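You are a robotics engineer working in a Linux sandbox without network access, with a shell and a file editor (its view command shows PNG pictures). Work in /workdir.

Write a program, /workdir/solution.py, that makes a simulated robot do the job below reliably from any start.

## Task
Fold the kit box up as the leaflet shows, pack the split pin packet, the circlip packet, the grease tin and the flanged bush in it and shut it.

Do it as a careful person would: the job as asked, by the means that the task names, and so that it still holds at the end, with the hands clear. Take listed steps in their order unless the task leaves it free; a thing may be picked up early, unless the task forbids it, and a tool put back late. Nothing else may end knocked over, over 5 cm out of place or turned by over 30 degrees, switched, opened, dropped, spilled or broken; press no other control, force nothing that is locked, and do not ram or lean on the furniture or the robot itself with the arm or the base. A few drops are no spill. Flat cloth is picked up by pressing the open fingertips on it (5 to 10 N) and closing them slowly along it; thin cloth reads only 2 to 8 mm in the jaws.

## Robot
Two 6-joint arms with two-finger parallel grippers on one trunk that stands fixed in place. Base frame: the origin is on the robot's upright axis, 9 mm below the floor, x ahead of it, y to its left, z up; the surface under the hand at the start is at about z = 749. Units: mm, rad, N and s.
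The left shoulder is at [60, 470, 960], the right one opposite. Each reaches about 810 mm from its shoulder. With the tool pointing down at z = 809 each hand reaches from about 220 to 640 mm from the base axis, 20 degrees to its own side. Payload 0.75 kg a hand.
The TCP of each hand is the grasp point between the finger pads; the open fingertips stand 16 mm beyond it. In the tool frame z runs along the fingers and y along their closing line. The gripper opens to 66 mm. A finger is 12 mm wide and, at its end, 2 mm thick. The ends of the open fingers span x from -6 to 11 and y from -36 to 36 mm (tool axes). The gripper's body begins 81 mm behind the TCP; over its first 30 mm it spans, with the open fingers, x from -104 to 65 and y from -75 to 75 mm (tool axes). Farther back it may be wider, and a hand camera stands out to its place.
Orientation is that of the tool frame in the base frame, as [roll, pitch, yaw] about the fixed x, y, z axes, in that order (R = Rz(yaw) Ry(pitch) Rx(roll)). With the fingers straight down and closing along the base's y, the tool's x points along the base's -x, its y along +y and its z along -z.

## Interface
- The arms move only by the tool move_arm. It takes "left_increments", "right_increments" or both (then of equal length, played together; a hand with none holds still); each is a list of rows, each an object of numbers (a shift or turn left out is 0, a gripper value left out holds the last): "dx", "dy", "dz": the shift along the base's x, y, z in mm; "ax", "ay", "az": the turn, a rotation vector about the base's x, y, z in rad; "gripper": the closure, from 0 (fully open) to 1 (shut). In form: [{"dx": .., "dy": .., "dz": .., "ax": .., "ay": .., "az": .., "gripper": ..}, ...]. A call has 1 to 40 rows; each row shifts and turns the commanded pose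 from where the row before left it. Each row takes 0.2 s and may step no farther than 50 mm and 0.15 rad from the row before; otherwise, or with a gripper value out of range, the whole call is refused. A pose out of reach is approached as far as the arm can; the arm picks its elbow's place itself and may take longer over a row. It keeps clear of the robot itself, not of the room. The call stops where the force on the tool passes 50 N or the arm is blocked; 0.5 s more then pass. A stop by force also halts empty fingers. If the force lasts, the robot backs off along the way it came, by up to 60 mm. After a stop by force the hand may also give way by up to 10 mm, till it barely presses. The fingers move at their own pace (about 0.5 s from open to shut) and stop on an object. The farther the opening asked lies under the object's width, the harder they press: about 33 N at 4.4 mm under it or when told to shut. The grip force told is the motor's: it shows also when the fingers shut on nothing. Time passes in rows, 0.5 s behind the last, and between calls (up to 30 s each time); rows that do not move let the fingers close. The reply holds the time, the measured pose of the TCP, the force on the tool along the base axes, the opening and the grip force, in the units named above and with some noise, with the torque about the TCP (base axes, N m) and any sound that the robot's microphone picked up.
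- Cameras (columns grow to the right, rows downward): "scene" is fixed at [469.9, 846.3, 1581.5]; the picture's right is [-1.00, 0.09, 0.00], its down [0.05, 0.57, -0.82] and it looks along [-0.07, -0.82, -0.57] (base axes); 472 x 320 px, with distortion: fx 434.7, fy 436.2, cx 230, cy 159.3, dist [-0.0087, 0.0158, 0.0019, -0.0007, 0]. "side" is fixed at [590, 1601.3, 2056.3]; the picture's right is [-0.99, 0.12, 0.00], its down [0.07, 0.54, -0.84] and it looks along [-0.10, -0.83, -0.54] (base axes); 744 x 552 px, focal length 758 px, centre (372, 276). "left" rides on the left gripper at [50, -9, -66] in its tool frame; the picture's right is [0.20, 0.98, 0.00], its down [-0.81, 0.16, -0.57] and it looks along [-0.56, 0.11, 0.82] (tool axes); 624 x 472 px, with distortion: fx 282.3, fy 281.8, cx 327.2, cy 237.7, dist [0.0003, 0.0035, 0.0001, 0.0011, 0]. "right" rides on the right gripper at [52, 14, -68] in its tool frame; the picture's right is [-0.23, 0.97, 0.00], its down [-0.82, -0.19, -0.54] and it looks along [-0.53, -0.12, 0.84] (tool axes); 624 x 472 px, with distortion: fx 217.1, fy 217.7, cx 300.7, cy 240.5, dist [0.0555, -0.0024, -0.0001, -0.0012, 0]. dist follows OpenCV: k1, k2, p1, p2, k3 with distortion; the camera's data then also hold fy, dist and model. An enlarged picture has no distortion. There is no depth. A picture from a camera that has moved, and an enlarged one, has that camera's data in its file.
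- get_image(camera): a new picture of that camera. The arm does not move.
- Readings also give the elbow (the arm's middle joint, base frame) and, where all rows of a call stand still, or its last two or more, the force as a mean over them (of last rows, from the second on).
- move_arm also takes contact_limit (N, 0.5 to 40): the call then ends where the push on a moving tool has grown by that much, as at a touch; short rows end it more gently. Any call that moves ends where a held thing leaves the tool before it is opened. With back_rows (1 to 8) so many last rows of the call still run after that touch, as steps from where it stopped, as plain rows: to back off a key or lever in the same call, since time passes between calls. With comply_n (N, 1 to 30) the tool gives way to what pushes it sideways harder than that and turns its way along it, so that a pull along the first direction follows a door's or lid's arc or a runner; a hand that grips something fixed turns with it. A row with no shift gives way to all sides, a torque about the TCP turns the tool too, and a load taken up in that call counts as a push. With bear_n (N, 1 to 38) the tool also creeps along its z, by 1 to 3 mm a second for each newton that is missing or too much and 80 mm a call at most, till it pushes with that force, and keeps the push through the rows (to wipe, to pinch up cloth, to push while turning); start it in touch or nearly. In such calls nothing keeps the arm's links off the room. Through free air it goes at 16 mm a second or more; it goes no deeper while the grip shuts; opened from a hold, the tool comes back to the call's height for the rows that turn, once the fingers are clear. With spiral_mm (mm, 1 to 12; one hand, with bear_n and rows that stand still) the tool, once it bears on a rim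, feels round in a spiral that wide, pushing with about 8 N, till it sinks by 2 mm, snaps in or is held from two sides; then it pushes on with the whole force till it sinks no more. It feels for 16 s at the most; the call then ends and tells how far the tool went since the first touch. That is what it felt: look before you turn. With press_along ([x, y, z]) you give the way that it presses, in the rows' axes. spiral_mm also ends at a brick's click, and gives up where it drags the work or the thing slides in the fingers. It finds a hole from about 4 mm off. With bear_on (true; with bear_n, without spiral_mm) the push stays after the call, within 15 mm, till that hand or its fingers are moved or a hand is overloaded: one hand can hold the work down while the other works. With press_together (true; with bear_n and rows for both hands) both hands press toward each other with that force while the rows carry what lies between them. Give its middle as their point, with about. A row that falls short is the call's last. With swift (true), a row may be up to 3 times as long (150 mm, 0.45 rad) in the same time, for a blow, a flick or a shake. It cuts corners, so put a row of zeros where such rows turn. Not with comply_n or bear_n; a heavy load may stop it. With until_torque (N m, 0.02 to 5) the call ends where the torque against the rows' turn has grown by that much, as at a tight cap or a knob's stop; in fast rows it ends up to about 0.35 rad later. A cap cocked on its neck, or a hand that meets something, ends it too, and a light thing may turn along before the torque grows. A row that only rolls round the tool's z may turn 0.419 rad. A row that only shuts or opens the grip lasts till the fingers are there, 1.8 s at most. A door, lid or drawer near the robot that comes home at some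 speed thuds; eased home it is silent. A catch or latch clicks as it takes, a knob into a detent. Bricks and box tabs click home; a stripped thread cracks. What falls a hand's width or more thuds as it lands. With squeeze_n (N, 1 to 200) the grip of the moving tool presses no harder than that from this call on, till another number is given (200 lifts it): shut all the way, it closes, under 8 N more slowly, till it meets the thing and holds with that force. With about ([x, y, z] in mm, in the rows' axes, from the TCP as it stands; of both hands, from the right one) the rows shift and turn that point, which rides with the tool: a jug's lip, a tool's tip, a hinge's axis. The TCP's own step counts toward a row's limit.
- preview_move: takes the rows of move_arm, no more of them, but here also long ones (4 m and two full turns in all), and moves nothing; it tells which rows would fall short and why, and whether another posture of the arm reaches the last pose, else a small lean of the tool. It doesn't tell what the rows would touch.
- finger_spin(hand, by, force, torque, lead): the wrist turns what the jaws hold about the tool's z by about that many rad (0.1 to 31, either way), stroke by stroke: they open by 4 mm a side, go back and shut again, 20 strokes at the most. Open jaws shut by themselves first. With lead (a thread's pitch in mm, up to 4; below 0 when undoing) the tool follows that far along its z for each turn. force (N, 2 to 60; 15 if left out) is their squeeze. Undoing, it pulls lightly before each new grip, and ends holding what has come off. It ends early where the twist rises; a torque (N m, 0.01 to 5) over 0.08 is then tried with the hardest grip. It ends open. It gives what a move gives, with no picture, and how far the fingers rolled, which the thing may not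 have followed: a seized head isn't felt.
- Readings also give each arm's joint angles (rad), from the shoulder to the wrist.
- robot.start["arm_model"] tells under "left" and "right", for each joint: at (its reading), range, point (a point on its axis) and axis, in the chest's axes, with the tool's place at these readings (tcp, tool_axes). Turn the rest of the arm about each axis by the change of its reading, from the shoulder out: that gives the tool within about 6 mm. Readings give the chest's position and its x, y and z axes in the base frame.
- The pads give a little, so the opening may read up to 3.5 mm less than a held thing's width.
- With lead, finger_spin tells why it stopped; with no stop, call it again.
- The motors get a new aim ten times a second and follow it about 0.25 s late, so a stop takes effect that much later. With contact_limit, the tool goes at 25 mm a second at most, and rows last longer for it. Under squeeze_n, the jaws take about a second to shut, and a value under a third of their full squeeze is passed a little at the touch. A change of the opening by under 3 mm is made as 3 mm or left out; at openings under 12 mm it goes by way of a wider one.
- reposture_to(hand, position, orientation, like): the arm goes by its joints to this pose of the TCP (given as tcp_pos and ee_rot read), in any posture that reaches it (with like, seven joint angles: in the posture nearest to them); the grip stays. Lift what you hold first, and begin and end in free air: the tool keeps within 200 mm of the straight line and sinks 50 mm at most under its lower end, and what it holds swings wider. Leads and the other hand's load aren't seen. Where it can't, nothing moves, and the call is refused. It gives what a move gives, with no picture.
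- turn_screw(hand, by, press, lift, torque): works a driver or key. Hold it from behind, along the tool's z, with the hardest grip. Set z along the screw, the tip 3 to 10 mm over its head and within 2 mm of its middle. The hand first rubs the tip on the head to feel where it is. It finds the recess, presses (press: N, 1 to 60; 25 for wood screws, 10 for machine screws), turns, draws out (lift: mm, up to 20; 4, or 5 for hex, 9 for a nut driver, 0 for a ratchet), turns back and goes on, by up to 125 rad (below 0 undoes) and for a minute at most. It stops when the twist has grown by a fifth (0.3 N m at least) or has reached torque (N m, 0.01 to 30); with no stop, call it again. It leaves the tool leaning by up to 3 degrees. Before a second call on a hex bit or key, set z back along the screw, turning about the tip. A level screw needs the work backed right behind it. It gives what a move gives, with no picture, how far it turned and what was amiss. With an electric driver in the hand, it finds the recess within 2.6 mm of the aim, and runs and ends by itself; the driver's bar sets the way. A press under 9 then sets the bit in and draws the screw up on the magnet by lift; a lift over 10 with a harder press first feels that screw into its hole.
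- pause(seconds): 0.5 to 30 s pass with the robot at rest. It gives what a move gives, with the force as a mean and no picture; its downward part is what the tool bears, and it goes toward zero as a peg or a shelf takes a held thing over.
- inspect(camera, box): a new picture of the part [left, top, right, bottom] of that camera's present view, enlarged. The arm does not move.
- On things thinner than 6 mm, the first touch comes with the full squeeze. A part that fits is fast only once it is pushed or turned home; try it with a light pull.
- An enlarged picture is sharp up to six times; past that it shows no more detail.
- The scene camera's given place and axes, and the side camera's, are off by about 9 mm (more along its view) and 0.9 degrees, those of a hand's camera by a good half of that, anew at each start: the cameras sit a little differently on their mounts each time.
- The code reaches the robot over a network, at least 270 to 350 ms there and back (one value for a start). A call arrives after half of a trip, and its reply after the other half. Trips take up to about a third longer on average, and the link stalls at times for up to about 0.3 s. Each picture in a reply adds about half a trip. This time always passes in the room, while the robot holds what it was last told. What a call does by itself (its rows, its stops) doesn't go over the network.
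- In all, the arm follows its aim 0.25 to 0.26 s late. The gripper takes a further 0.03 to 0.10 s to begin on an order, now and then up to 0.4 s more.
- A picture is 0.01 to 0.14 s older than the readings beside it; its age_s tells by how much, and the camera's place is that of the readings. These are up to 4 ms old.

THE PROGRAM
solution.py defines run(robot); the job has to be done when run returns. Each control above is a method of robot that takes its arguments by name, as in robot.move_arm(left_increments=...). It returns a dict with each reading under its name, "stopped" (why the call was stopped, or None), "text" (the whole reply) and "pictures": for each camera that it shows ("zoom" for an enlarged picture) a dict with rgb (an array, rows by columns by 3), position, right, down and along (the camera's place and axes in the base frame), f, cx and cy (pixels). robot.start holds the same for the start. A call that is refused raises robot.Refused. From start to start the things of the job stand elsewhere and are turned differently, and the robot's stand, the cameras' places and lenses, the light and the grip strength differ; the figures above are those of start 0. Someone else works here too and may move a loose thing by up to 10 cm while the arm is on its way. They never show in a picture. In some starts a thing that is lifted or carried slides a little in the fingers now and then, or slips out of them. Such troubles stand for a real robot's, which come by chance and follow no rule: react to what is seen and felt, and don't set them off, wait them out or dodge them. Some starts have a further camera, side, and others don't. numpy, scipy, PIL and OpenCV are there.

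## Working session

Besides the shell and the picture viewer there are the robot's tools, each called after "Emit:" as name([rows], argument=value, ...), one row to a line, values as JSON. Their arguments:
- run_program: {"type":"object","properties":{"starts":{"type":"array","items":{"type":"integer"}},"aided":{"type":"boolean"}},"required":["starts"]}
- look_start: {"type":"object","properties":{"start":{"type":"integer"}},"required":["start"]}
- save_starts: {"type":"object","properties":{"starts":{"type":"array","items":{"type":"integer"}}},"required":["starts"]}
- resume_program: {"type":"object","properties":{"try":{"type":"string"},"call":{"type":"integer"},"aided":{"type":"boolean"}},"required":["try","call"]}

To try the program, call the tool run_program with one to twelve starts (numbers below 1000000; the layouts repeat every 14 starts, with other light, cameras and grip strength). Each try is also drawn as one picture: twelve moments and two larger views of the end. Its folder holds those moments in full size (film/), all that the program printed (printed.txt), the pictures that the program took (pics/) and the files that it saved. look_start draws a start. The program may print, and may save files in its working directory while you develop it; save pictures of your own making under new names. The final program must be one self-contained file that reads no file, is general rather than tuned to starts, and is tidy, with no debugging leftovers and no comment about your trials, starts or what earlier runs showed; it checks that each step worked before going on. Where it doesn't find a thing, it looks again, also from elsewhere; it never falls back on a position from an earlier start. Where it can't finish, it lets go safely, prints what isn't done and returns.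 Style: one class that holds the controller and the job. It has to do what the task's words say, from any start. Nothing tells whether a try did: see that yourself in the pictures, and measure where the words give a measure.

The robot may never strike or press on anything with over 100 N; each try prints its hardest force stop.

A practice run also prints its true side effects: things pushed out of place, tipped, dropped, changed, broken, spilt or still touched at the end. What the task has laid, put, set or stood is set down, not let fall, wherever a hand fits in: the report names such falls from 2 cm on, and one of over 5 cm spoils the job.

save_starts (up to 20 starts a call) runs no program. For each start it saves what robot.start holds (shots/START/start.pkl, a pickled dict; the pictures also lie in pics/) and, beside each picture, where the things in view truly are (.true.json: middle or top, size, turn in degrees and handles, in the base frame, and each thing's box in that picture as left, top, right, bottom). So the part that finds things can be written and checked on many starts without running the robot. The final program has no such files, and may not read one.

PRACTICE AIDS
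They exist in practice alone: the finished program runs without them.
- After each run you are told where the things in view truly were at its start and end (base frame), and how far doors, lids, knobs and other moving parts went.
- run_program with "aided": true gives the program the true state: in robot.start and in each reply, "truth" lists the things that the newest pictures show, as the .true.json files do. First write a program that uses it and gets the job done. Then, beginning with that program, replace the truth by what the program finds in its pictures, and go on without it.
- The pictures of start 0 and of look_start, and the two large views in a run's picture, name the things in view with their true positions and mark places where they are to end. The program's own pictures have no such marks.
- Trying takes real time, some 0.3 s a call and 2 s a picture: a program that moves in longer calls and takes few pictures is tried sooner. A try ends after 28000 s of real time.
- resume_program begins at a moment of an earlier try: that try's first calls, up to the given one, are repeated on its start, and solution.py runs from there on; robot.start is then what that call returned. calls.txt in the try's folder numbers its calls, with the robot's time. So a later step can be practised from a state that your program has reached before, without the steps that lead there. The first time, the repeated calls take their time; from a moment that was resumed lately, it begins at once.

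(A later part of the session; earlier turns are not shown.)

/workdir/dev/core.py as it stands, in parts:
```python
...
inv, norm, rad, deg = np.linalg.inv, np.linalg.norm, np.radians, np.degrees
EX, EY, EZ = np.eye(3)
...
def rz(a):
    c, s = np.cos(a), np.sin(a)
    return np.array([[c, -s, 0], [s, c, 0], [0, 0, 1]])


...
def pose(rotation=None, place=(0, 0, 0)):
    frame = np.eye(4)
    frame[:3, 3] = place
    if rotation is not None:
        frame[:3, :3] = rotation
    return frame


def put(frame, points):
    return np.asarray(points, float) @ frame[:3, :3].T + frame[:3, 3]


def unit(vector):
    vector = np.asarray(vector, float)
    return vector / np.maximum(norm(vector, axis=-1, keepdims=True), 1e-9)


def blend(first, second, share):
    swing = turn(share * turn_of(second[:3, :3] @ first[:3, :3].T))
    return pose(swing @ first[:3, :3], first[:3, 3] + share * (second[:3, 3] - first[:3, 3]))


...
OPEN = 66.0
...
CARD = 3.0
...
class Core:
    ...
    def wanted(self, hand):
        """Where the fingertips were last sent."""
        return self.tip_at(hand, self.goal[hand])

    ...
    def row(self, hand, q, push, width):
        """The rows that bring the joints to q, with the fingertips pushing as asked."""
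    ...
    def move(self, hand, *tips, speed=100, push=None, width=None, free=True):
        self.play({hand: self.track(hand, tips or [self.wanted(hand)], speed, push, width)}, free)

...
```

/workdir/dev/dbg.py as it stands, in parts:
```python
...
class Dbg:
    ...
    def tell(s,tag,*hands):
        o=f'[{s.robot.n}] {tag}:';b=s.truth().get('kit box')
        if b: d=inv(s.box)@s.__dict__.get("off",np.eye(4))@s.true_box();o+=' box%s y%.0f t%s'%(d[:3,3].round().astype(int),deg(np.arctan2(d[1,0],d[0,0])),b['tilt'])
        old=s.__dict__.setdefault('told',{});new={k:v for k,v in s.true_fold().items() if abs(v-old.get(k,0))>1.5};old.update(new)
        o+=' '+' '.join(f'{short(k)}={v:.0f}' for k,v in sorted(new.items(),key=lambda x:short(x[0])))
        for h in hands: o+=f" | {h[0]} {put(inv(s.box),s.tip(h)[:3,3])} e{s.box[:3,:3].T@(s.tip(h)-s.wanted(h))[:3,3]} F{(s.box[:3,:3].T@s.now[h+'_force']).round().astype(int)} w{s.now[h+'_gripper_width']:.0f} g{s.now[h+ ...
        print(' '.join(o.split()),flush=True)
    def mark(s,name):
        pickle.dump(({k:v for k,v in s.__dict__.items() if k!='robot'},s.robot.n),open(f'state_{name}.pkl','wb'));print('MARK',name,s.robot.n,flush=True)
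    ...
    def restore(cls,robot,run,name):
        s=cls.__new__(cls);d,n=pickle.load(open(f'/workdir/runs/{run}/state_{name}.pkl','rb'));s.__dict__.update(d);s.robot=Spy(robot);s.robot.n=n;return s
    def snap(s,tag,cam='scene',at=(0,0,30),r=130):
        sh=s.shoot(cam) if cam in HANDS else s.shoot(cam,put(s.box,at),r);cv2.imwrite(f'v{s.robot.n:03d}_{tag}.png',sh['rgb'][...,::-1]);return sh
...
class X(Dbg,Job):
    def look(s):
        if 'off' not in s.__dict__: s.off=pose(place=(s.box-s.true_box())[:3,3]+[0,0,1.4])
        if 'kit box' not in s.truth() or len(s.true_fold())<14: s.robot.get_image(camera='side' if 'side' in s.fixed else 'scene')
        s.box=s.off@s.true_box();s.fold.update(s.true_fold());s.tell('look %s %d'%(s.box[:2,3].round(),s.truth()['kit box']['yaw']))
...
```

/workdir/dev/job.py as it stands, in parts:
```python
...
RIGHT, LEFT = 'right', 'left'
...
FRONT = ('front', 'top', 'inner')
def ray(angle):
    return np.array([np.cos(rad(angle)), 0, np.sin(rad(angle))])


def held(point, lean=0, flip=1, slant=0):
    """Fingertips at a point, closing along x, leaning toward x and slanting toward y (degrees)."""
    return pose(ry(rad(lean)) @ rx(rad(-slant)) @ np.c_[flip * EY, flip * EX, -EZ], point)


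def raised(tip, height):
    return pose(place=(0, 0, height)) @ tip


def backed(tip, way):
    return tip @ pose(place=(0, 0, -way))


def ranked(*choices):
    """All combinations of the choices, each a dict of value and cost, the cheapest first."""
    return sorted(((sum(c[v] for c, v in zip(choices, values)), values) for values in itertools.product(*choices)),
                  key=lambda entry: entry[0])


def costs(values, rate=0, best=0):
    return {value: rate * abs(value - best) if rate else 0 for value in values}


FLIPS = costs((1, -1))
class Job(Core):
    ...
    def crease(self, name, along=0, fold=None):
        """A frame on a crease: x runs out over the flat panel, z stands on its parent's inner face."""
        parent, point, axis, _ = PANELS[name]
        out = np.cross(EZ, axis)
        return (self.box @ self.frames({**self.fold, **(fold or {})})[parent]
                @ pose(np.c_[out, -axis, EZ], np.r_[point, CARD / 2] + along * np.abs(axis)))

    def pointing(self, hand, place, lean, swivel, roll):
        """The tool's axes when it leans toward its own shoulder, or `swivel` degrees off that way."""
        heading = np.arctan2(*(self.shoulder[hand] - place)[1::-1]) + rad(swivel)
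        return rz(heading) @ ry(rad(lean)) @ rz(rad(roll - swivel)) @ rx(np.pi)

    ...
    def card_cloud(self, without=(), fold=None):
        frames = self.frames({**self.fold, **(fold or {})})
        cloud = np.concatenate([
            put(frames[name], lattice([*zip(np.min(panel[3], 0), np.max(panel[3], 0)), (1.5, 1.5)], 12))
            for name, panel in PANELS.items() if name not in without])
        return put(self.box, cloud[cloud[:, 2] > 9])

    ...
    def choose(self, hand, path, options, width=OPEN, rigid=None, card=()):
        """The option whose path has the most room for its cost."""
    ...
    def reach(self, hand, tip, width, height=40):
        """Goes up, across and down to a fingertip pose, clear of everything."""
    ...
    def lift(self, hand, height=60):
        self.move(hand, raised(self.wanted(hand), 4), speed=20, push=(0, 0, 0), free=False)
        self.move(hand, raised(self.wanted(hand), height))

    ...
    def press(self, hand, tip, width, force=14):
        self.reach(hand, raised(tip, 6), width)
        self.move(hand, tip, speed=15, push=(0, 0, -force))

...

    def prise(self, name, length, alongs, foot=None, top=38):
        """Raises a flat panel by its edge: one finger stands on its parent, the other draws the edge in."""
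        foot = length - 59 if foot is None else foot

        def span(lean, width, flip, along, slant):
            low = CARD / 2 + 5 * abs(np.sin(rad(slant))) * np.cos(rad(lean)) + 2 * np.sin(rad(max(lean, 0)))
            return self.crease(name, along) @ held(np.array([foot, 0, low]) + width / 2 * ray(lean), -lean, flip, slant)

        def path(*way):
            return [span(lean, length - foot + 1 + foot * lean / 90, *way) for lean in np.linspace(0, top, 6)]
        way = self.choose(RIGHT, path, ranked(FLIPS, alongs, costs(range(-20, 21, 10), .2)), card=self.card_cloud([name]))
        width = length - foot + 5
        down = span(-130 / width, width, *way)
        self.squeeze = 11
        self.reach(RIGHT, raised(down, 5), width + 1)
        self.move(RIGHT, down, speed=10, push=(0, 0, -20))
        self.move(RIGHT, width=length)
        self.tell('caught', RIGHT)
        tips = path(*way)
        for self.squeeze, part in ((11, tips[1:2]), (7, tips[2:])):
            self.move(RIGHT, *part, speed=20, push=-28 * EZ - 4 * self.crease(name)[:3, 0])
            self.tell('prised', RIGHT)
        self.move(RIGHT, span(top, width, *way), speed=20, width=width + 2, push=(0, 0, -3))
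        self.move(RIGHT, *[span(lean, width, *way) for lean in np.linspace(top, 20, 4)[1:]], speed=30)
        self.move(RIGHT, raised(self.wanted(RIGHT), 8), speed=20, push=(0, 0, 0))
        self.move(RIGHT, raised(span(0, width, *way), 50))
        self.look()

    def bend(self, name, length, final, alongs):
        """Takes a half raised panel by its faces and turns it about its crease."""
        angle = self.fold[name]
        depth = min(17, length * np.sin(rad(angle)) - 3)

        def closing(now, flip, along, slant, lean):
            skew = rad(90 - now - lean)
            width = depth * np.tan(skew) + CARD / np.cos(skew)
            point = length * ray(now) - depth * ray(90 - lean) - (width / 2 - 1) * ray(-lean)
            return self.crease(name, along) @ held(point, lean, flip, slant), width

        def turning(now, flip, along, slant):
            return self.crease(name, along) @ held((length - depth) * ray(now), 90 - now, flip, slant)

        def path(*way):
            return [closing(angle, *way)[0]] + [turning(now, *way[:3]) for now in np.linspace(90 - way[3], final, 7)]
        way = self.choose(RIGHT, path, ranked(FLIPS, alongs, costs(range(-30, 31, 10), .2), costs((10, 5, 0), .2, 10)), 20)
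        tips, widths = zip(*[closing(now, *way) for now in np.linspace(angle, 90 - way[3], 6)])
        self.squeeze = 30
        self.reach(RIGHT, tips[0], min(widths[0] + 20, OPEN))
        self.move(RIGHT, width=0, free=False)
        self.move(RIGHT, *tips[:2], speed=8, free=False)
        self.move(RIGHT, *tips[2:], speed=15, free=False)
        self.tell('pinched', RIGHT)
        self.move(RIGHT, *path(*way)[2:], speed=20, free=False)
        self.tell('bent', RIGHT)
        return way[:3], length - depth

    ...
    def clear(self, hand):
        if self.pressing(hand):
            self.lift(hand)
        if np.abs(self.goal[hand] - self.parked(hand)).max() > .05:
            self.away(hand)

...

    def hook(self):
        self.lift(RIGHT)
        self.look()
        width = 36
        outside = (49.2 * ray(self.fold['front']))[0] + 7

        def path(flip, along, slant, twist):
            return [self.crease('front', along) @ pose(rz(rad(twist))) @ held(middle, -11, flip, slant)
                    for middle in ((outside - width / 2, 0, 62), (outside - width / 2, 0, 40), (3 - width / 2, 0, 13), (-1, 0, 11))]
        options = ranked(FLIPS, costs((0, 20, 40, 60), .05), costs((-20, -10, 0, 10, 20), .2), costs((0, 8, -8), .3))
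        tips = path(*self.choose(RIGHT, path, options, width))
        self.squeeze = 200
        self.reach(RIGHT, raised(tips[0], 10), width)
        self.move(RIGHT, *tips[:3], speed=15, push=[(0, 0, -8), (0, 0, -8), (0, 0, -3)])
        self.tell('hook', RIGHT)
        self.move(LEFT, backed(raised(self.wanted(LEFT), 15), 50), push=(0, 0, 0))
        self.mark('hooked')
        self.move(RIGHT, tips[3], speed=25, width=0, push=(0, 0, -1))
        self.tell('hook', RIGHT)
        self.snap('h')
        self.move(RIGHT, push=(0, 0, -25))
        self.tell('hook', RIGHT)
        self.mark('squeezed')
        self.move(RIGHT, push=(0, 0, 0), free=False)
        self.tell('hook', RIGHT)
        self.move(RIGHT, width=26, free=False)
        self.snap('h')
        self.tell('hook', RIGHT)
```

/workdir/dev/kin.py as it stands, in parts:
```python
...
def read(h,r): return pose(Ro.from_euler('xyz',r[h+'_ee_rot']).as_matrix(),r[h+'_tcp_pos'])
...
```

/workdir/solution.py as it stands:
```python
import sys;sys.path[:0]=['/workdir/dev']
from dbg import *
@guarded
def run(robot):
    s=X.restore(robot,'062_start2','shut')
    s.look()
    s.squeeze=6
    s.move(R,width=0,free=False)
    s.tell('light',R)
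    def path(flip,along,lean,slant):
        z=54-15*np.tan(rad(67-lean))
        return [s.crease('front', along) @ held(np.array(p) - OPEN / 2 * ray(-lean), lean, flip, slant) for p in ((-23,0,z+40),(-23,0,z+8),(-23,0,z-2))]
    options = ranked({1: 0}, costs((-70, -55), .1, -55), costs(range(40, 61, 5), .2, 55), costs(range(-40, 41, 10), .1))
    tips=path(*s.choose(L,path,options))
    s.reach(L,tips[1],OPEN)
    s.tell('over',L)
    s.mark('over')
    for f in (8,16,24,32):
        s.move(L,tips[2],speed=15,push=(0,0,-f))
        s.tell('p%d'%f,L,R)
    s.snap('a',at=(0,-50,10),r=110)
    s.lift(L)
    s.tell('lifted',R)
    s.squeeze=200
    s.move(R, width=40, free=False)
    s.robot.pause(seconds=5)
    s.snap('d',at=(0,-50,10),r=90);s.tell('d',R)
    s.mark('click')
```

```bash
cd /workdir
for r in 028 029 030 031; do echo == $r; cat runs/${r}_start2/solution.py | tail -22; tail -12 runs/${r}_start2/printed.txt | cut -c1-150; done; grep -n heard -r runs/063_start2/calls.txt | head -3
```

```text
== 028
import sys;sys.path[:0]=['/workdir/dev']
from dbg import *
@guarded
def run(robot):
    s=X.restore(robot,'026_start2','placed')
    for k in (-1,1):
        n=('side',k);s.prise(n,49.2);t=s.bend(n,49.2,s.fold[n],138);s.let_back(R,t,138)
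    s.mark('sides')
    n=('wing',1);s.prise(n,40.8,(14,));t=s.bend(n,40.8,s.fold[n],140,(14,));s.mark('wing')
MARK sides 139
  choose right (1, 14, 0) limits 22
[144] down: box[0 0 0] y0 t0 Rbe=-1 Rfe=-1 Rs=71 | r [112.3 199.2 1.2] e[ 1.5 -1.8 -0.2] F[ 4 -2 20] w65 g0
[145] caught: box[0 0 0] y0 t0 Rbe=-1 Rfe=-1 Rs=71 | r [109.4 199.2 1.3] e[-1.4 -1.8 -0.1] F[-1 1 18] w58 g9
[146] caught: box[0 0 0] y0 t0 Rbe=-1 Rfe=-1 Rs=71 | r [109.4 199.2 1.3] e[-1.4 -1.8 -0.1] F[-1 0 18] w58 g8
[148] 3: box[0 0 0] y0 t0 Rbe=-1 Rfe=-1 Rs=71 Rw=8 | r [109.1 199.1 4.1] e[ 0.3 -1.9 -0.5] F[ 5 -3 17] w58 g8
[149] prised: box[0 0 0] y0 t0 Ls=44 Rbe=-1 Rs=71 Rw=57 | r [ 99.9 199.5 18.5] e[-0.4 -1.5 -2.4] F[10 -4 22] w51 g8
[154] look [ 379. -199.] -132: box[0 0 0] y0 t0 Rbe=-1 Rfe=-1 Rs=71 Rw=25
  choose right (-1, 14, -10) limits 10
[158] pinched: box[-3 0 1] y0 t0 Rbe=-1 Rfe=-1 Rs=70 Rw=78 | r [100.8 200.6 28.4] e[-0.3 -0.4 0.6] F[ 2 -2 1] w2 g32
[159] bent: box[-6 0 0] y-1 t0 Ls=44 Rbe=-1 Rs=70 Rw=137 | r [ 74.1 200.5 19.5] e[-2.6 -0.5 0.9] F[ 3 -2 2] w2 g32
MARK wing 159
== 029
import sys;sys.path[:0]=['/workdir/dev']
from dbg import *
@guarded
def run(robot):
    s=X.restore(robot,'028_start2','wing');n=('wing',1)
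    F=s.crease(n,14)
    s.press(L,(-45,-20),18)
    def g(a,r,t,w): return F@held(r*ray(a)-(w-3)/2*ray(-t),t,-1,0)
    s.move(R,g(140,24,-40,12),g(140,24,-20,22),g(140,24,8,34),speed=20,width=(12,22,34),free=False);s.tell('un',R)
    for f,t in ((0,0),(-10,0),(-10,25),(-30,0)):
        s.move(R,g(150,24,8,34),g(165,24,8,34),speed=20,push=(0,0,f),free=False)
        if t:s.robot.pause(seconds=t)
        s.tell(165,R)
        s.move(R,g(150,24,8,40),g(120,24,8,66),g(90,24,8,66),g(60,30,8,66),speed=20,width=(40,66),push=(0,0,0));s.tell('up')
        s.move(R,g(90,24,8,66),g(120,24,8,50),g(135,24,8,34),speed=20,width=(66,50,34),free=False)
  choose left (1, 45) wrist 8
[165] un: box[-6 0 0] y0 t0 Ls=44 Rbe=-1 Rw=132 | r [ 62.3 201.4 21.2] e[-1. 0.4 2.1] F[-1 1 2] w35 g2
[166] 165: box[-6 0 0] y0 t0 Ls=44 Rbe=-1 Rw=159 | r [ 55.6 201.3 13. ] e[-2.8 0.3 3.2] F[ 3 -3 5] w34 g0
[167] up: box[-6 0 0] y0 t0 Ls=44 Rbe=-1 Rw=88
[169] 165: box[-6 1 0] y0 t0 Ls=44 Rbe=-1 Rw=167 | r [ 58.6 201.1 9.1] e[ 0.2 0.1 -0.8] F[0 0 8] w34 g0
[170] up: box[-6 1 0] y0 t0 Ls=44 Rbe=-1 Rw=92
[173] 165: box[-6 1 0] y0 t0 Ls=44 Rbe=-1 Rw=167 | r [ 59.1 201.4 9.3] e[ 0.6 0.4 -0.6] F[0 0 8] w34 g0
[174] up: box[-6 1 0] y0 t0 Ls=44 Rbe=-1 Rw=100
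[176] 165: box[-6 1 0] y0 t0 Ls=44 Rbe=-1 Rw=172 | r [ 64.9 200. 6.1] e[ 6.5 -1. -3.7] F[ 3 -2 28] w33 g0
[177] up: box[-6 0 0] y0 t0 Ls=44 Rbe=-1 Rw=102
== 030
import sys;sys.path[:0]=['/workdir/dev']
from dbg import *
@guarded
def run(robot):
    s=X.restore(robot,'028_start2','wing');n=('wing',1)
    F=s.crease(n,14)
    s.press(L,(-45,-20),18)
    def g(a,r,t,w): return F@held(r*ray(a)-(w-3)/2*ray(-t),t,-1,0)
    s.move(R,g(140,24,-40,12),g(140,24,-20,22),g(140,24,8,34),speed=20,width=(12,22,34),free=False);s.tell('un',R)
    for t in (0,10,30,90,240):
        for k in range(-(-t//30)):s.robot.pause(seconds=min(t,30))
        s.tell(t)
        s.move(R,g(120,24,8,66),g(90,24,8,66),g(50,30,8,66),speed=30,width=(40,66),push=(0,0,0));s.tell('up')
        if t==240: s.robot.pause(seconds=30);s.robot.pause(seconds=30);s.tell('rest');break
        s.move(R,g(90,24,8,66),g(120,24,8,50),g(140,24,8,34),speed=30,width=(66,50,34),free=False)
[164] un: box[-6 0 0] y-1 t0 Ls=44 Rbe=-1 Rw=132 | r [ 62.2 201.2 21.2] e[-1. 0.2 2.1] F[-1 2 2] w35 g1
[164] 0: box[-6 0 0] y-1 t0 Ls=44 Rbe=-1 Rw=132
[165] up: box[-6 0 0] y0 t0 Ls=44 Rbe=-1 Rw=82
[167] 10: box[-6 1 0] y0 t0 Ls=44 Rbe=-1 Rw=122
[168] up: box[-6 1 0] y0 t0 Ls=44 Rbe=-1 Rw=82
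[170] 30: box[-7 2 0] y0 t0 Ls=44 Rbe=-1 Rw=118
[171] up: box[-7 2 0] y1 t0 Ls=44 Rbe=-1 Rw=82
[175] 90: box[-7 2 0] y1 t0 Ls=44 Rbe=-1 Rw=110
[176] up: box[-8 3 0] y1 t0 Ls=44 Rbe=-1 Rw=82
[185] 240: box[-8 3 0] y1 t0 Ls=44 Rbe=-1 Rw=106
[186] up: box[-8 3 0] y1 t0 Ls=44 Rbe=-1 Rw=82 flap=-1
[188] rest: box[-8 3 0] y1 t0 Ls=44 Rbe=-1 Rw=82
== 031
import sys;sys.path[:0]=['/workdir/dev']
from dbg import *
@guarded
def run(robot):
    s=X.restore(robot,'026_start2','placed')
    P=np.array([430,-130,830]);h0=np.arctan2(*(s.shoulder[R]-P)[1::-1])
    F=pose(rz(h0),P);s.reach(R,F@held((0,0,0),25,-1),66);q=s.joints(R);print(q.round(2).tolist())
    def rows(off,n=12,d=.05):
        a=rz(q[0]+np.pi+rad(off))@EY*d;return [dict(ax=a[0],ay=a[1])]*n
    for off in (-30,-15,-8,-4,-2,0,2,4,8,15,30):
        print(off,robot.preview_move(right_increments=rows(off))['text'][:130].replace('\n',' '))
    for k in range(6):
        s.now=robot.move_arm(right_increments=rows(0,2));print(s.now['t'],s.now['right_tcp_pos'],s.now['right_joint angles'][4:],[k for k in s.now if 'reach' in k])
0 every row is in reach
2 every row is in reach
4 every row is in reach
8 every row is in reach
15 every row is in reach
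30 every row is in reach
186.3 [427.2, -138.9, 848.0] [-0.021, 0.34, 1.656] []
187.5 [427.4, -138.7, 848.5] [-0.009, 0.178, 1.642] []
188.8 [428.1, -139.1, 848.3] [-0.007, 0.019, 1.644] []
190.0 [428.6, -139.3, 850.7] [-0.01, -0.15, 1.641] []
191.2 [430.7, -138.5, 859.8] [0.005, -0.319, 1.632] []
192.5 [431.2, -138.4, 860.4] [0.009, -0.49, 1.625] []
```

```bash
cd /workdir && python3 - <<'E'
s=open('dev/job.py').read()
i=s.index("    def hook(self):")
s=s[:i]+'''    def lean_on(self, spots, overhang, rigid=None):
        """The pose in which the back of the left hand's shut fingers lies on a wall's top edge."""
        def path(spot, lean, swivel, roll):
            place = put(self.box, spot)
            axes = self.pointing(LEFT, place, lean, swivel, roll + swivel)
            ahead = unit(axes[:, 2] * [1, 1, 0])
            tip = pose(axes, place + overhang * ahead + (2 - overhang * np.tan(rad(67.4 - lean))) * EZ)
            return [tip, raised(tip, 40)]
        options = []
        for cost, option in ranked(spots, costs(range(40, 61, 5), .2, 47), costs(range(-60, 61, 10), .05), costs((90, -90))):
            inward = -np.sign(option[0][0]) * EX if abs(option[0][0]) > 95 else EY
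            square = unit(path(*option)[0][:2, 2]) @ (self.box[:3, :3] @ inward)[:2]
            if square > .45:
                options.append((cost + 5 * (1 - square), option))
        return path(*self.choose(LEFT, path, sorted(options), 0, rigid))[0]

    def hook(self):
        self.lift(RIGHT)
        self.look()
        width = 36
        outside = (49.2 * ray(self.fold['front']))[0] + 7

        def path(flip, along, slant, twist):
            return [self.crease('front', along) @ pose(rz(rad(twist))) @ held((x, 0, z), lean, flip, slant) for x, z, lean in (
                (outside - width / 2, 62, -11), (outside - width / 2, 40, -11), (3 - width / 2, 13, -11), (-5, 11, -11), (-7, 11, -1))]
        options = ranked(FLIPS, costs((40, 60), .1, 60), costs((-20, -10, 0, 10, 20), .2), costs((0, 8, -8), .3))
        tips = path(*self.choose(RIGHT, path, options, width))
        self.squeeze = 200
        self.reach(RIGHT, raised(tips[0], 10), width)
        self.move(RIGHT, *tips[:3], speed=15, push=[(0, 0, -8), (0, 0, -8), (0, 0, -3)])
        self.tell('hook', RIGHT)
        self.move(LEFT, backed(raised(self.wanted(LEFT), 15), 50), push=(0, 0, 0))
        self.move(RIGHT, tips[3], speed=20, width=0, push=(0, 0, -1))
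        self.tell('hook', RIGHT)
        self.move(RIGHT, tips[4], speed=20)
        self.squeeze = 6
        self.move(RIGHT)
        self.look()
        self.press(LEFT, self.lean_on({(x, -63.5, 54): abs(x + 55) / 10 for x in (-70, -55)}, 15), 0, 12)
        for force in (18, 24, 30):
            self.move(LEFT, push=-force * EZ)
            self.tell('ridge', LEFT)
            if 'click' in self.now['text']:
                break
        self.lift(LEFT)
        self.move(RIGHT, width=30, push=(0, 0, 0), free=False)
        self.move(RIGHT, backed(self.wanted(RIGHT), 60))
        self.look()

    def carry(self, target):
        """Slides the box to a new place by one of its walls."""
        def path(name, along, flip, slant):
            angle = self.fold[name]
            grip = inv(self.box) @ self.crease(name, along) @ held(28 * ray(angle) - 3.5 * (name == 'front') * EX, 90 - angle, flip, slant)
            tips = [blend(self.box, target, share) @ grip for share in np.linspace(0, 1, 5)]
            return [raised(tips[0], 50), *tips, raised(tips[-1], 50)]
        walls = {name: 0 for name in (('side', 1), ('side', -1), 'front') if self.fold[name] > 60}
        options = ranked(walls, costs((-40, 0, 40), .02), FLIPS, costs(range(-30, 31, 15), .1))
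        tips = path(*self.choose(RIGHT, path, options, 30, card=self.card_cloud([*walls, *FRONT, ('front ear', 1), ('front ear', -1)])))
        self.squeeze = 20
        self.reach(RIGHT, tips[1], 36)
        self.move(RIGHT, width=0, free=False)
        self.move(RIGHT, *tips[2:-1], speed=50, free=False)
        self.tell('carried', RIGHT)
        self.move(RIGHT, width=36, free=False)
        self.move(RIGHT, tips[-1])
        self.look()

    def fold_wing(self, side):
        name, alongs = ('wing', side), costs((0, 14, 28), .1, 14)
        self.prise(name, 40.8, alongs)
        (flip, along, slant), radius = self.bend(name, 40.8, 138, alongs)

        def stages(*rows):
            return [self.crease(name, along) @ held(radius * ray(angle) - (width - 3) / 2 * ray(-lean), lean, flip, slant)
                    for angle, lean, width in rows], [row[2] for row in rows]
        tips, widths = stages((140, -40, 12), (140, -20, 22), (140, 8, 34))
        self.move(RIGHT, *tips, speed=20, width=widths, free=False)
        self.move(RIGHT, *stages((150, 8, 34), (165, 8, 34))[0], speed=20, push=-10 * EZ)
        self.tell('flat', RIGHT)
        self.robot.pause(seconds=2)
        tips, widths = stages((150, 8, 40), (120, 8, OPEN), (90, 8, OPEN), (50, 8, OPEN))
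        self.move(RIGHT, *tips, speed=25, width=widths, push=(0, 0, 0))
        self.move(RIGHT, raised(tips[-1], 50))
        self.look()

    def fold_flap(self):
        alongs = costs((-50, -25, 0, 25, 50), .03)
        self.prise('flap', 40.1, alongs)
        (flip, along, slant), radius = self.bend('flap', 40.1, 138, alongs)
        self.robot.pause(seconds=4)
        self.mark('flap')
        tips = [self.crease('flap', along, {'back': back, 'lid': 0}) @ held(radius * ray(flap), 90 - flap, flip, slant)
                for back, flap in ((0, 120), (3, 100), (15, 90), (30, 84), (45, 80), (60, 74), (75, 68), (90, 62))]
        self.move(RIGHT, *tips[:5], speed=40, free=False)
        self.tell('back', RIGHT)
        self.move(RIGHT, *tips[5:], speed=40, free=False)
        self.tell('back', RIGHT)
        self.snap('b', at=(0, 50, 80), r=200)
        self.move(RIGHT, *tips[-2:3:-1], speed=50, free=False)
        self.move(RIGHT, width=30, free=False)
        self.move(RIGHT, backed(self.wanted(RIGHT), 45))
        self.look()

    def shut(self):
        start = np.array([self.fold['back'], self.fold['lid']])
        stages = [*np.linspace(start, (90, 10), 5), *((90, lid) for lid in (22, 34, 46, 58, 70, 79, 90))]

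        def path(along, lean, roll):
            places = []
            for back, total in np.cumsum(stages, 1):
                point = 133.5 * ray(total) + (13, 0, -20) if total < 103 else 113 * ray(total) + 1.5 * ray(total - 90) + 5 * EX
                places.append(put(self.crease('back', along), 49.2 * ray(back) + point))
            places.insert(0, places[0] + 25 * self.box[:3, 1])
            return [pose(self.pointing(RIGHT, places[5], lean, 0, roll), place) for place in places]
        options = ranked(costs((30, 50, 70), .05, 50), costs((0, 10, 20), .2), costs(range(-135, 136, 45), .01))
        self.press(LEFT, self.lean_on({(x, -63, 52.2): abs(x + 55) / 10 for x in (-65, -55)}, 5), 0, 12)
        tips = path(*self.choose(RIGHT, path, options, 0))
        self.reach(RIGHT, tips[0], 0)
        self.mark('behind')
        for a, b in ((1, 6), (6, 8), (8, 10), (10, 11), (11, 12)):
            self.move(RIGHT, *tips[a:b], speed=40, free=False)
            self.tell('lid', RIGHT)
        self.snap('c', at=(0, 0, 50), r=150)
        self.move(LEFT, backed(self.wanted(LEFT), 15), speed=20, push=(0, 0, 0), free=False)
        self.move(LEFT, backed(self.wanted(LEFT), 40))
        self.tell('lid', RIGHT)
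        self.mark('tucked')
        for force in (6, 14):
            self.move(RIGHT, tips[-1], speed=20, push=-force * EZ)
            self.tell('lid', RIGHT)
        self.lift(RIGHT)
        self.look()
'''
open('dev/job.py','w').write(s)
E
cat > solution.py <<'E'
import sys;sys.path[:0]=['/workdir/dev']
from dbg import *
@guarded
def run(robot):
    s=X.restore(robot,'058_start2','pushed')
    s.hook()
    s.mark('click')
    s.clear(L)
    s.carry(pose(rz(rad(-135)),(330,-135,s.box[2,3])))
    s.press(L,s.lean_on({(-100,y,50.7):abs(y-10)/10 for y in (-10,10,30)},15),0,12)
    s.tell('hold',L)
    s.mark('poseB')
    s.fold_wing(1)
    s.mark('wing')
    s.fold_wing(-1)
    s.mark('wings')
    s.fold_flap()
    s.lift(L)
    s.mark('open')
    s.snap('o', at=(0, 50, 80), r=200)
    s.shut()
    s.snap('z', at=(0, 0, 50), r=150)
E
```

```text
(no output)
```

Emit:
resume_program(try="058_start2", call=257, aided=true)

```text
start 2: the program ran to its end; ended at 702 s after 48 calls; force stops 1, the hardest at 60 N; side effects: kit box left side is still touched; picture: runs/064_start2/film.png
truly, at the start (base frame, mm): kit box middle [290.0, -85.0, 749.0], turned -145.0 degrees; split pin packet middle [535.0, 150.0, 761.0], turned 52.0 degrees; kit box inside top [291.0, -86.0, 751.0], turned -145.0 degrees; circlip packet middle [494.0, 91.0, 761.0], turned -48.0 degrees; grease tin middle [477.0, 223.0, 760.0], turned 92.0 degrees; flanged bush middle [405.0, 114.0, 760.0], turned 146.0 degrees; kit box back wall middle [345.0, -164.0, 749.0], turned to -0.0 degrees (shut 90.0, open 0.0); kit box left side middle [393.0, -12.0, 749.0], turned to 0.0 degrees (shut 90.0, open 0.0); kit box left back ear middle [448.0, -91.0, 749.0], turned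 to 0.0 degrees (shut 90.0, open 0.0); kit box front wall middle [234.0, -6.0, 749.0], turned to -0.0 degrees (shut 90.0, open 0.0); kit box left front ear middle [337.0, 67.0, 749.0], turned to -0.0 degrees (shut 90.0, open 0.0); kit box wall top middle [218.0, 17.0, 749.0], turned to -0.0 degrees (shut 90.0, open 0.0); kit box lid middle [397.0, -238.0, 749.0], turned to -0.0 degrees (shut 90.0, open 0.0); kit box right side middle [186.0, -157.0, 749.0], turned to 0.0 degrees (shut 90.0, open 0.0); kit box right back ear middle [242.0, -236.0, 749.0], turned to 0.0 degrees (shut 90.0, open 0.0); kit box left lid wing middle [494.0, -174.0, 749.0], turned to 0.0 degrees (shut 90.0, open 0.0)
truly, at the end (base frame, mm): kit box middle [329.0, -136.0, 749.0], turned -135.0 degrees; split pin packet middle [535.0, 150.0, 761.0], turned 52.0 degrees; kit box inside top [330.0, -137.0, 751.0], turned -135.0 degrees; circlip packet middle [494.0, 91.0, 761.0], turned -48.0 degrees; grease tin middle [477.0, 223.0, 760.0], turned 92.0 degrees; flanged bush middle [405.0, 114.0, 760.0], turned 146.0 degrees; kit box right lid wing middle [382.0, -351.0, 757.0], turned to 23.4 degrees (shut 90.0, open 0.0); kit box left side middle [401.0, -65.0, 774.0], turned to 90.3 degrees (shut 90.0, open 0.0); kit box left back ear middle [433.0, -136.0, 774.0], turned to 80.1 degrees (shut 90.0, open 0.0); kit box left front ear middle [332.0, -37.0, 774.0], turned to 89.6 degrees (shut 90.0, open 0.0); kit box lid middle [460.0, -269.0, 749.0], turned to -0.0 degrees (shut 90.0, open 0.0); kit box right back ear middle [328.0, -241.0, 774.0], turned to 78.7 degrees (shut 90.0, open 0.0); kit box lid flap middle [521.0, -331.0, 749.0], turned to 0.1 degrees (shut 90.0, open 0.0);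 kit box wall top middle [280.0, -87.0, 799.0], turned to 79.9 degrees (shut 90.0, open 0.0); kit box inner wall middle [283.0, -90.0, 775.0], turned to 99.1 degrees (shut 90.0, open 0.0); kit box front wall middle [278.0, -85.0, 774.0], turned to 89.5 degrees (shut 90.0, open 0.0)
truly, parts that move: kit box back wall turns from 90 (shut) to 0 (open) degrees: -0 at the start, -0.8 to 0.4 on the way, -0 at the end; kit box left side turns from 90 (shut) to 0 (open) degrees: 0 at the start, 0 to 90.5 on the way, 90.3 at the end; kit box left back ear turns from 90 (shut) to 0 (open) degrees: 0 at the start, 0 to 80.4 on the way, 80.1 at the end; kit box front wall turns from 90 (shut) to 0 (open) degrees: -0 at the start, -0 to 90.6 on the way, 89.5 at the end; kit box left front ear turns from 90 (shut) to 0 (open) degrees: -0 at the start, -0 to 103.4 on the way, 89.6 at the end; kit box wall top turns from 90 (shut) to 0 (open) degrees: -0 at the start, -0 to 98.1 on the way, 79.9 at the end; kit box lid turns from 90 (shut) to 0 (open) degrees: -0 at the start, -0 to -0 on the way, -0 at the end; kit box right side turns from 90 (shut) to 0 (open) degrees: 0 at the start, 0 to 90.5 on the way, 90.2 at the end
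[260] look [ 401. -181.] -136: box[0 0 0] y-0 t0
  choose r (-1, 60, 20, 8) wrist 4
[264] hook: box[-3 -1 0] y2 t0 Lfe=92 Ls=90 Rfe=92 Rs=90 front=91 inner=54 top=98 | r [ 57.7 -58.5 16.3] e[-0.2 -1.9 1.8] F[ 1 -1 8] w35 g2
[266] hook: box[-9 1 0] y5 t0 Rfe=90 inner=109 top=71 | r [ 55.7 -61.4 15.7] e[-3.6 5.1 3.2] F[0 1 9] w11 g32
[269] look [ 405. -174.] -130: box[0 0 0] y0 t0 Lfe=90
  choose l ((-55, -63.5, 54), 45, -20, 90)  18
[275] ridge: box[0 0 0] y0 t0 | l [-46.2 -53.2 48.9] e[-0.7 -1.3 -0.9] F[ 1 -1 19] w0 g0
[276] ridge: box[0 0 0] y0 t0 inner=107 top=73 | l [-46.2 -53.5 49. ] e[-0.7 -1.6 -0.8] F[ 2 2 23] w0 g0
[277] ridge: box[0 0 1] y0 t1 inner=101 top=80 | l [-46.2 -54. 48.3] e[-0.7 -2.1 -1.5] F[ 3 3 29] w0 g0
  SOUND 278 heard: click, click
[282] look [ 405. -174.] -130: box[0 0 0] y0 t0 inner=99
MARK click 282
  choose r (('side', 1), 0, 1, 0)  18
[292] carried: box[ 17 -82 1] y-6 t1 | r [119.1 -92. 29.8] e[-0.3 -0.2 0.3] F[-2 0 -1] w2 g20
[295] look [ 331. -134.] -136: box[0 0 0] y-0 t0
  choose l ((-100, 10, 50.7), 45, -20, 90) wrist 18
[298] hold: box[0 0 0] y-0 t0 | l [-92.9 22.6 49.1] e[-0.6 -0.3 2.6] F[-1 -7 16] w0 g0
MARK poseB 298
  choose r (1, 14, 0)  18
[302] caught: box[1 1 0] y-0 t0 | r [110.7 199.9 1.7] e[-0.1 -1.1 -0.3] F[-3 2 15] w55 g10
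[303] prised: box[1 1 0] y-0 t0 Rw=14 | r [109.8 200.3 6.1] e[ 2. -0.7 -1.1] F[14 -2 31] w54 g8
[304] prised: box[0 0 0] y-0 t0 Rw=54 | r [101.1 200.9 17.9] e[ 1.6 -0.1 -2.6] F[22 -4 39] w49 g4
ERROR RuntimeError('a move fell short (stopped in row 2 (right hand): the force on the tool passed its limit at 60 N (the readings are from after the stop); the commanded pose is now the measured one)') [('run', 13), ('fold_wing', 419), ('prise', 201), ('move', 309), ('play', 43), ('play', 265)]
```

```bash
cd /workdir && python3 - <<'E'
s=open('dev/job.py').read()
s=s.replace("""        self.move(RIGHT, span(top, width, *way), speed=20, width=width + 2, push=(0, 0, -3))
""","""        self.move(RIGHT, push=-8 * EZ)
        self.tell('eased', RIGHT)
        self.move(RIGHT, span(top, width, *way), speed=7, width=(length - foot / 2, width + 2), push=-3 * EZ)
        self.tell('opened', RIGHT)
""")
s=s.replace("self.move(RIGHT, span(top, width, *way), speed=7,","self.move(RIGHT, tips[-1], span(top, width, *way), speed=7,")
open('dev/job.py','w').write(s)
E
sed -n 298,308p dev/core.py
cat > solution.py <<'E'
import sys;sys.path[:0]=['/workdir/dev']
from dbg import *
@guarded
def run(robot):
    s=X.restore(robot,'064_start2','poseB')
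    s.fold_wing(1)
    s.mark('wing')
    s.fold_wing(-1)
    s.mark('wings')
    s.fold_flap()
    s.lift(L)
    s.mark('open')
    s.snap('o', at=(0, 50, 80), r=200)
    s.shut()
    s.snap('z', at=(0, 0, 50), r=150)
E
```

```text
        widths = np.atleast_1d(self.width[hand] if width is None else width)
        rows = []
        for share in np.cumsum(pace) / pace.sum():
            place = np.interp(share * times[-1], times, places)
            stage = share if len(pushes) == 2 else place + 1
            rows.append((np.array([np.interp(share * times[-1], times, column) for column in postures.T]),
                         np.array([np.interp(stage, np.arange(len(pushes)), column) for column in pushes.T]),
                         np.interp(place, np.arange(len(widths)), widths)))
        return rows

    def move(self, hand, *tips, speed=100, push=None, width=None, free=True):
```

Emit:
resume_program(try="064_start2", call=298, aided=true)

```text
start 2: the program ran to its end; ended at 928 s after 94 calls; force stops 0; side effects: kit box roll is still touched; picture: runs/065_start2/film.png
truly, at the start (base frame, mm): kit box middle [290.0, -85.0, 749.0], turned -145.0 degrees; split pin packet middle [535.0, 150.0, 761.0], turned 52.0 degrees; kit box inside top [291.0, -86.0, 751.0], turned -145.0 degrees; circlip packet middle [494.0, 91.0, 761.0], turned -48.0 degrees; grease tin middle [477.0, 223.0, 760.0], turned 92.0 degrees; flanged bush middle [405.0, 114.0, 760.0], turned 146.0 degrees; kit box back wall middle [345.0, -164.0, 749.0], turned to -0.0 degrees (shut 90.0, open 0.0); kit box left side middle [393.0, -12.0, 749.0], turned to 0.0 degrees (shut 90.0, open 0.0); kit box left back ear middle [448.0, -91.0, 749.0], turned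 to 0.0 degrees (shut 90.0, open 0.0); kit box front wall middle [234.0, -6.0, 749.0], turned to -0.0 degrees (shut 90.0, open 0.0); kit box left front ear middle [337.0, 67.0, 749.0], turned to -0.0 degrees (shut 90.0, open 0.0); kit box wall top middle [218.0, 17.0, 749.0], turned to -0.0 degrees (shut 90.0, open 0.0); kit box lid middle [397.0, -238.0, 749.0], turned to -0.0 degrees (shut 90.0, open 0.0); kit box right side middle [186.0, -157.0, 749.0], turned to 0.0 degrees (shut 90.0, open 0.0); kit box right back ear middle [242.0, -236.0, 749.0], turned to 0.0 degrees (shut 90.0, open 0.0); kit box left lid wing middle [494.0, -174.0, 749.0], turned to 0.0 degrees (shut 90.0, open 0.0)
truly, at the end (base frame, mm): kit box middle [327.0, -135.0, 749.0], turned -136.0 degrees; split pin packet middle [535.0, 150.0, 761.0], turned 52.0 degrees; kit box inside top [329.0, -136.0, 751.0], turned -136.0 degrees; circlip packet middle [494.0, 91.0, 761.0], turned -48.0 degrees; grease tin middle [477.0, 223.0, 760.0], turned 92.0 degrees; flanged bush middle [405.0, 114.0, 760.0], turned 146.0 degrees; kit box left front ear middle [331.0, -35.0, 773.0], turned to 89.6 degrees (shut 90.0, open 0.0); kit box wall top middle [280.0, -86.0, 799.0], turned to 79.9 degrees (shut 90.0, open 0.0); kit box inner wall middle [282.0, -88.0, 775.0], turned to 99.1 degrees (shut 90.0, open 0.0); kit box front wall middle [277.0, -83.0, 774.0], turned to 89.9 degrees (shut 90.0, open 0.0); kit box left side middle [400.0, -64.0, 774.0], turned to 90.7 degrees (shut 90.0, open 0.0); kit box left back ear middle [431.0, -135.0, 773.0], turned to 80.1 degrees (shut 90.0, open 0.0); kit box right side middle [255.0, -205.0, 774.0], turned to 90.1 degrees (shut 90.0, open 0.0); kit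 box back wall middle [395.0, -204.0, 749.0], turned to 0.0 degrees (shut 90.0, open 0.0); kit box right back ear middle [325.0, -239.0, 774.0], turned to 78.6 degrees (shut 90.0, open 0.0); kit box lid middle [458.0, -269.0, 749.0], turned to -0.0 degrees (shut 90.0, open 0.0)
truly, parts that move: kit box back wall turns from 90 (shut) to 0 (open) degrees: -0 at the start, -0.8 to 0.6 on the way, 0 at the end; kit box left side turns from 90 (shut) to 0 (open) degrees: 0 at the start, 0 to 90.8 on the way, 90.7 at the end; kit box left back ear turns from 90 (shut) to 0 (open) degrees: 0 at the start, 0 to 80.4 on the way, 80.1 at the end; kit box front wall turns from 90 (shut) to 0 (open) degrees: -0 at the start, -0 to 90.6 on the way, 89.9 at the end; kit box left front ear turns from 90 (shut) to 0 (open) degrees: -0 at the start, -0 to 103.4 on the way, 89.6 at the end; kit box wall top turns from 90 (shut) to 0 (open) degrees: -0 at the start, -0 to 98.1 on the way, 79.9 at the end; kit box lid turns from 90 (shut) to 0 (open) degrees: -0 at the start, -0.5 to 0.6 on the way, -0 at the end; kit box right side turns from 90 (shut) to 0 (open) degrees: 0 at the start, 0 to 90.5 on the way, 90.1 at the end
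 333. -135.] -135: box[0 0 0] y-0 t0
  choose r (1, 14, 0, 10) limits 12
[320] pinched: box[-1 0 0] y-0 t0 Rw=80 | r [101.4 200.4 27.9] e[ 0.5 -0.6 1.3] F[ 7 -3 8] w2 g32
[321] bent: box[-1 0 0] y-0 t0 Rw=139 | r [ 75.5 201.3 18.9] e[-2.6 0.3 0.4] F[ 8 -3 7] w2 g32
[323] flat: box[-1 0 0] y-0 t0 Rw=168 | r [ 56.6 202.1 9.8] e[-0.5 1.1 -0.4] F[-1 0 6] w35 g0
[327] look [ 334. -134.] -135: box[0 0 0] y-0 t0 Rw=96
MARK wing 327
  choose r (1, 28, 0) wrist 9
[331] caught: box[0 0 0] y-0 t0 | r [-107. 214.5 1.1] e[ 3.8 -0.5 -0.7] F[ 3 -2 24] w62 g9
[332] prised: box[0 0 0] y-0 t0 Lw=15 | r [-104.8 214.2 6.7] e[ 3. -0.8 -0.5] F[-16 2 23] w61 g10
[333] prised: box[ 0 -1 0] y-1 t0 Lw=21 | r [-87.2 213.5 14.5] e[12.3 -1.5 -5.8] F[ 1 -2 29] w38 g0
[334] eased: box[ 1 -1 0] y-0 t0 | r [-89.5 214.3 16.3] e[ 9.9 -0.7 -4. ] F[1 0 3] w41 g0
[335] opened: box[ 1 -1 0] y-1 t0 | r [-99.7 215. 25. ] e[4.4 0. 1.1] F[ 3 -2 2] w63 g0
[339] look [ 333. -134.] -136: box[0 0 0] y-0 t0
  choose r (1, 14, 0, 0) wrist 7
[347] pinched: box[-1 -1 0] y-0 t0 Lw=90 | r [-96.6 202.6 29.9] e[-0.1 1.6 -0.9] F[-8 2 -3] w2 g32
[348] bent: box[-1 -1 0] y-0 t0 Lw=138 | r [-74.4 202.4 20.6] e[ 0.9 1.4 -0.4] F[2 0 3] w2 g32
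[350] flat: box[ 0 -3 0] y-1 t0 Lw=172 | r [-51.5 201.4 8.1] e[ 1.9 0.4 -3.2] F[-1 -1 9] w33 g0
[354] look [ 333. -133.] -136: box[0 0 0] y-0 t0 Lw=99
MARK wings 354
  choose r (-1, 0, 0)  18
[360] caught: box[0 0 0] y-0 t0 | r [ 2.6 266.8 1. ] e[ 2.6 -0.4 -0.8] F[-1 1 24] w66 g9
[361] prised: box[0 0 0] y-0 t0 | r [ 2.9 258.1 4.8] e[ 2.9 -6.1 -2.3] F[ 2 6 27] w48 g0
[362] prised: box[0 0 0] y-0 t0 | r [ 3.9 249.3 13.8] e[ 3.9 -6.5 -6.4] F[-1 6 29] w37 g0
[363] eased: box[0 0 0] y-0 t0 | r [ 2.4 249.3 15.2] e[ 2.4 -6.5 -5. ] F[ 2 -3 8] w40 g0
[364] opened: box[0 0 0] y-0 t0 | r [ -1. 258.9 23.9] e[-1. -1.6 -0. ] F[ 1 0 -1] w66 g0
[368] look [ 333. -133.] -136: box[0 0 0] y-0 t0
  choose r (-1, 0, 0, 10)  18
[373] pinched: box[0 0 0] y-0 t0 | r [ 0.1 262.1 43.8] e[0.1 1. 0.2] F[-4 2 -2] w0 g23
[374] bent: box[0 0 0] y-0 t0 | r [ -3.5 223.4 31.3] e[-3.5 0.8 1.3] F[2 1 1] w0 g24
MARK flap 375
[376] back: box[0 0 0] y-0 t0 | r [ -1.4 178. 166.9] e[-1.4 1.7 1.3] F[ 0 0 -1] w0 g23
[377] back: box[0 0 0] y-0 t0 | r [ -2.5 34.8 204.5] e[-2.5 0.9 0.3] F[4 1 0] w0 g23
[382] look [ 333. -133.] -136: box[0 0 0] y-0 t0
MARK open 384
  choose l ((-55, -63, 52.2), 55, 20, 90) wrist 18
ERROR RuntimeError("the right hand has no room {'bench': 63}") [('run', 14), ('shut', 469), ('choose', 111)]
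```

```bash
cd /workdir && python3 - <<'E'
s=open('dev/job.py').read()
i=s.index("    def prise(");j=s.index("    def bend(")
s=s[:i]+'''    def prise(self, name, length, alongs, foot=None, top=36):
        """Raises a flat panel by its edge: one finger stands on its parent, the other draws the edge in."""
        foot = length - 58 if foot is None else foot

        def span(lean, width, flip, along, slant):
            low = CARD / 2 + 5 * abs(np.sin(rad(slant))) * np.cos(rad(lean)) + 2 * np.sin(rad(max(lean, 0)))
            return self.crease(name, along) @ held(np.array([foot, 0, low]) + width / 2 * ray(lean), -lean, flip, slant)

        def path(*way):
            return [span(lean, length - foot + foot * lean / 90, *way) for lean in np.linspace(0, top, 6)]
        way = self.choose(RIGHT, path, ranked(FLIPS, alongs, costs(range(-20, 21, 10), .2)), card=self.card_cloud([name]))
        down, tips = span(-2.2, length - foot, *way), path(*way)
        self.squeeze = 200
        self.reach(RIGHT, raised(down, 5), OPEN)
        self.move(RIGHT, down, speed=10, push=-12 * EZ)
        self.tell('down', RIGHT)
        self.move(RIGHT, width=length - foot - 2)
        self.move(RIGHT, push=-24 * EZ)
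        self.tell('caught', RIGHT)
        for self.squeeze, part in ((11, tips[1:3]), (8, tips[3:])):
            self.move(RIGHT, *part, speed=20, push=-26 * EZ - 4 * self.crease(name)[:3, 0], width=length)
            self.tell('prised', RIGHT)
        self.move(RIGHT, push=-8 * EZ)
        self.move(RIGHT, tips[-1], span(top, OPEN - 2, *way), speed=7, width=(length - foot / 2, OPEN), push=-3 * EZ)
        self.move(RIGHT, *[span(lean, OPEN - 2, *way) for lean in np.linspace(top, 20, 4)[1:]], speed=30)
        self.move(RIGHT, raised(self.wanted(RIGHT), 8), speed=20, push=(0, 0, 0))
        self.move(RIGHT, raised(span(0, OPEN, *way), 50))
        self.look()

'''+s[j:]
open('dev/job.py','w').write(s)
E
cat > solution.py <<'E'
import sys;sys.path[:0]=['/workdir/dev']
from dbg import *
@guarded
def run(robot):
    s=X.restore(robot,'065_start2','wings')
    s.fold_flap()
    s.lift(L)
    s.mark('open')
    s.snap('o', at=(0, 50, 80), r=200)
    s.shut()
    s.snap('z', at=(0, 0, 50), r=150)
E
```

```text
(no output)
```

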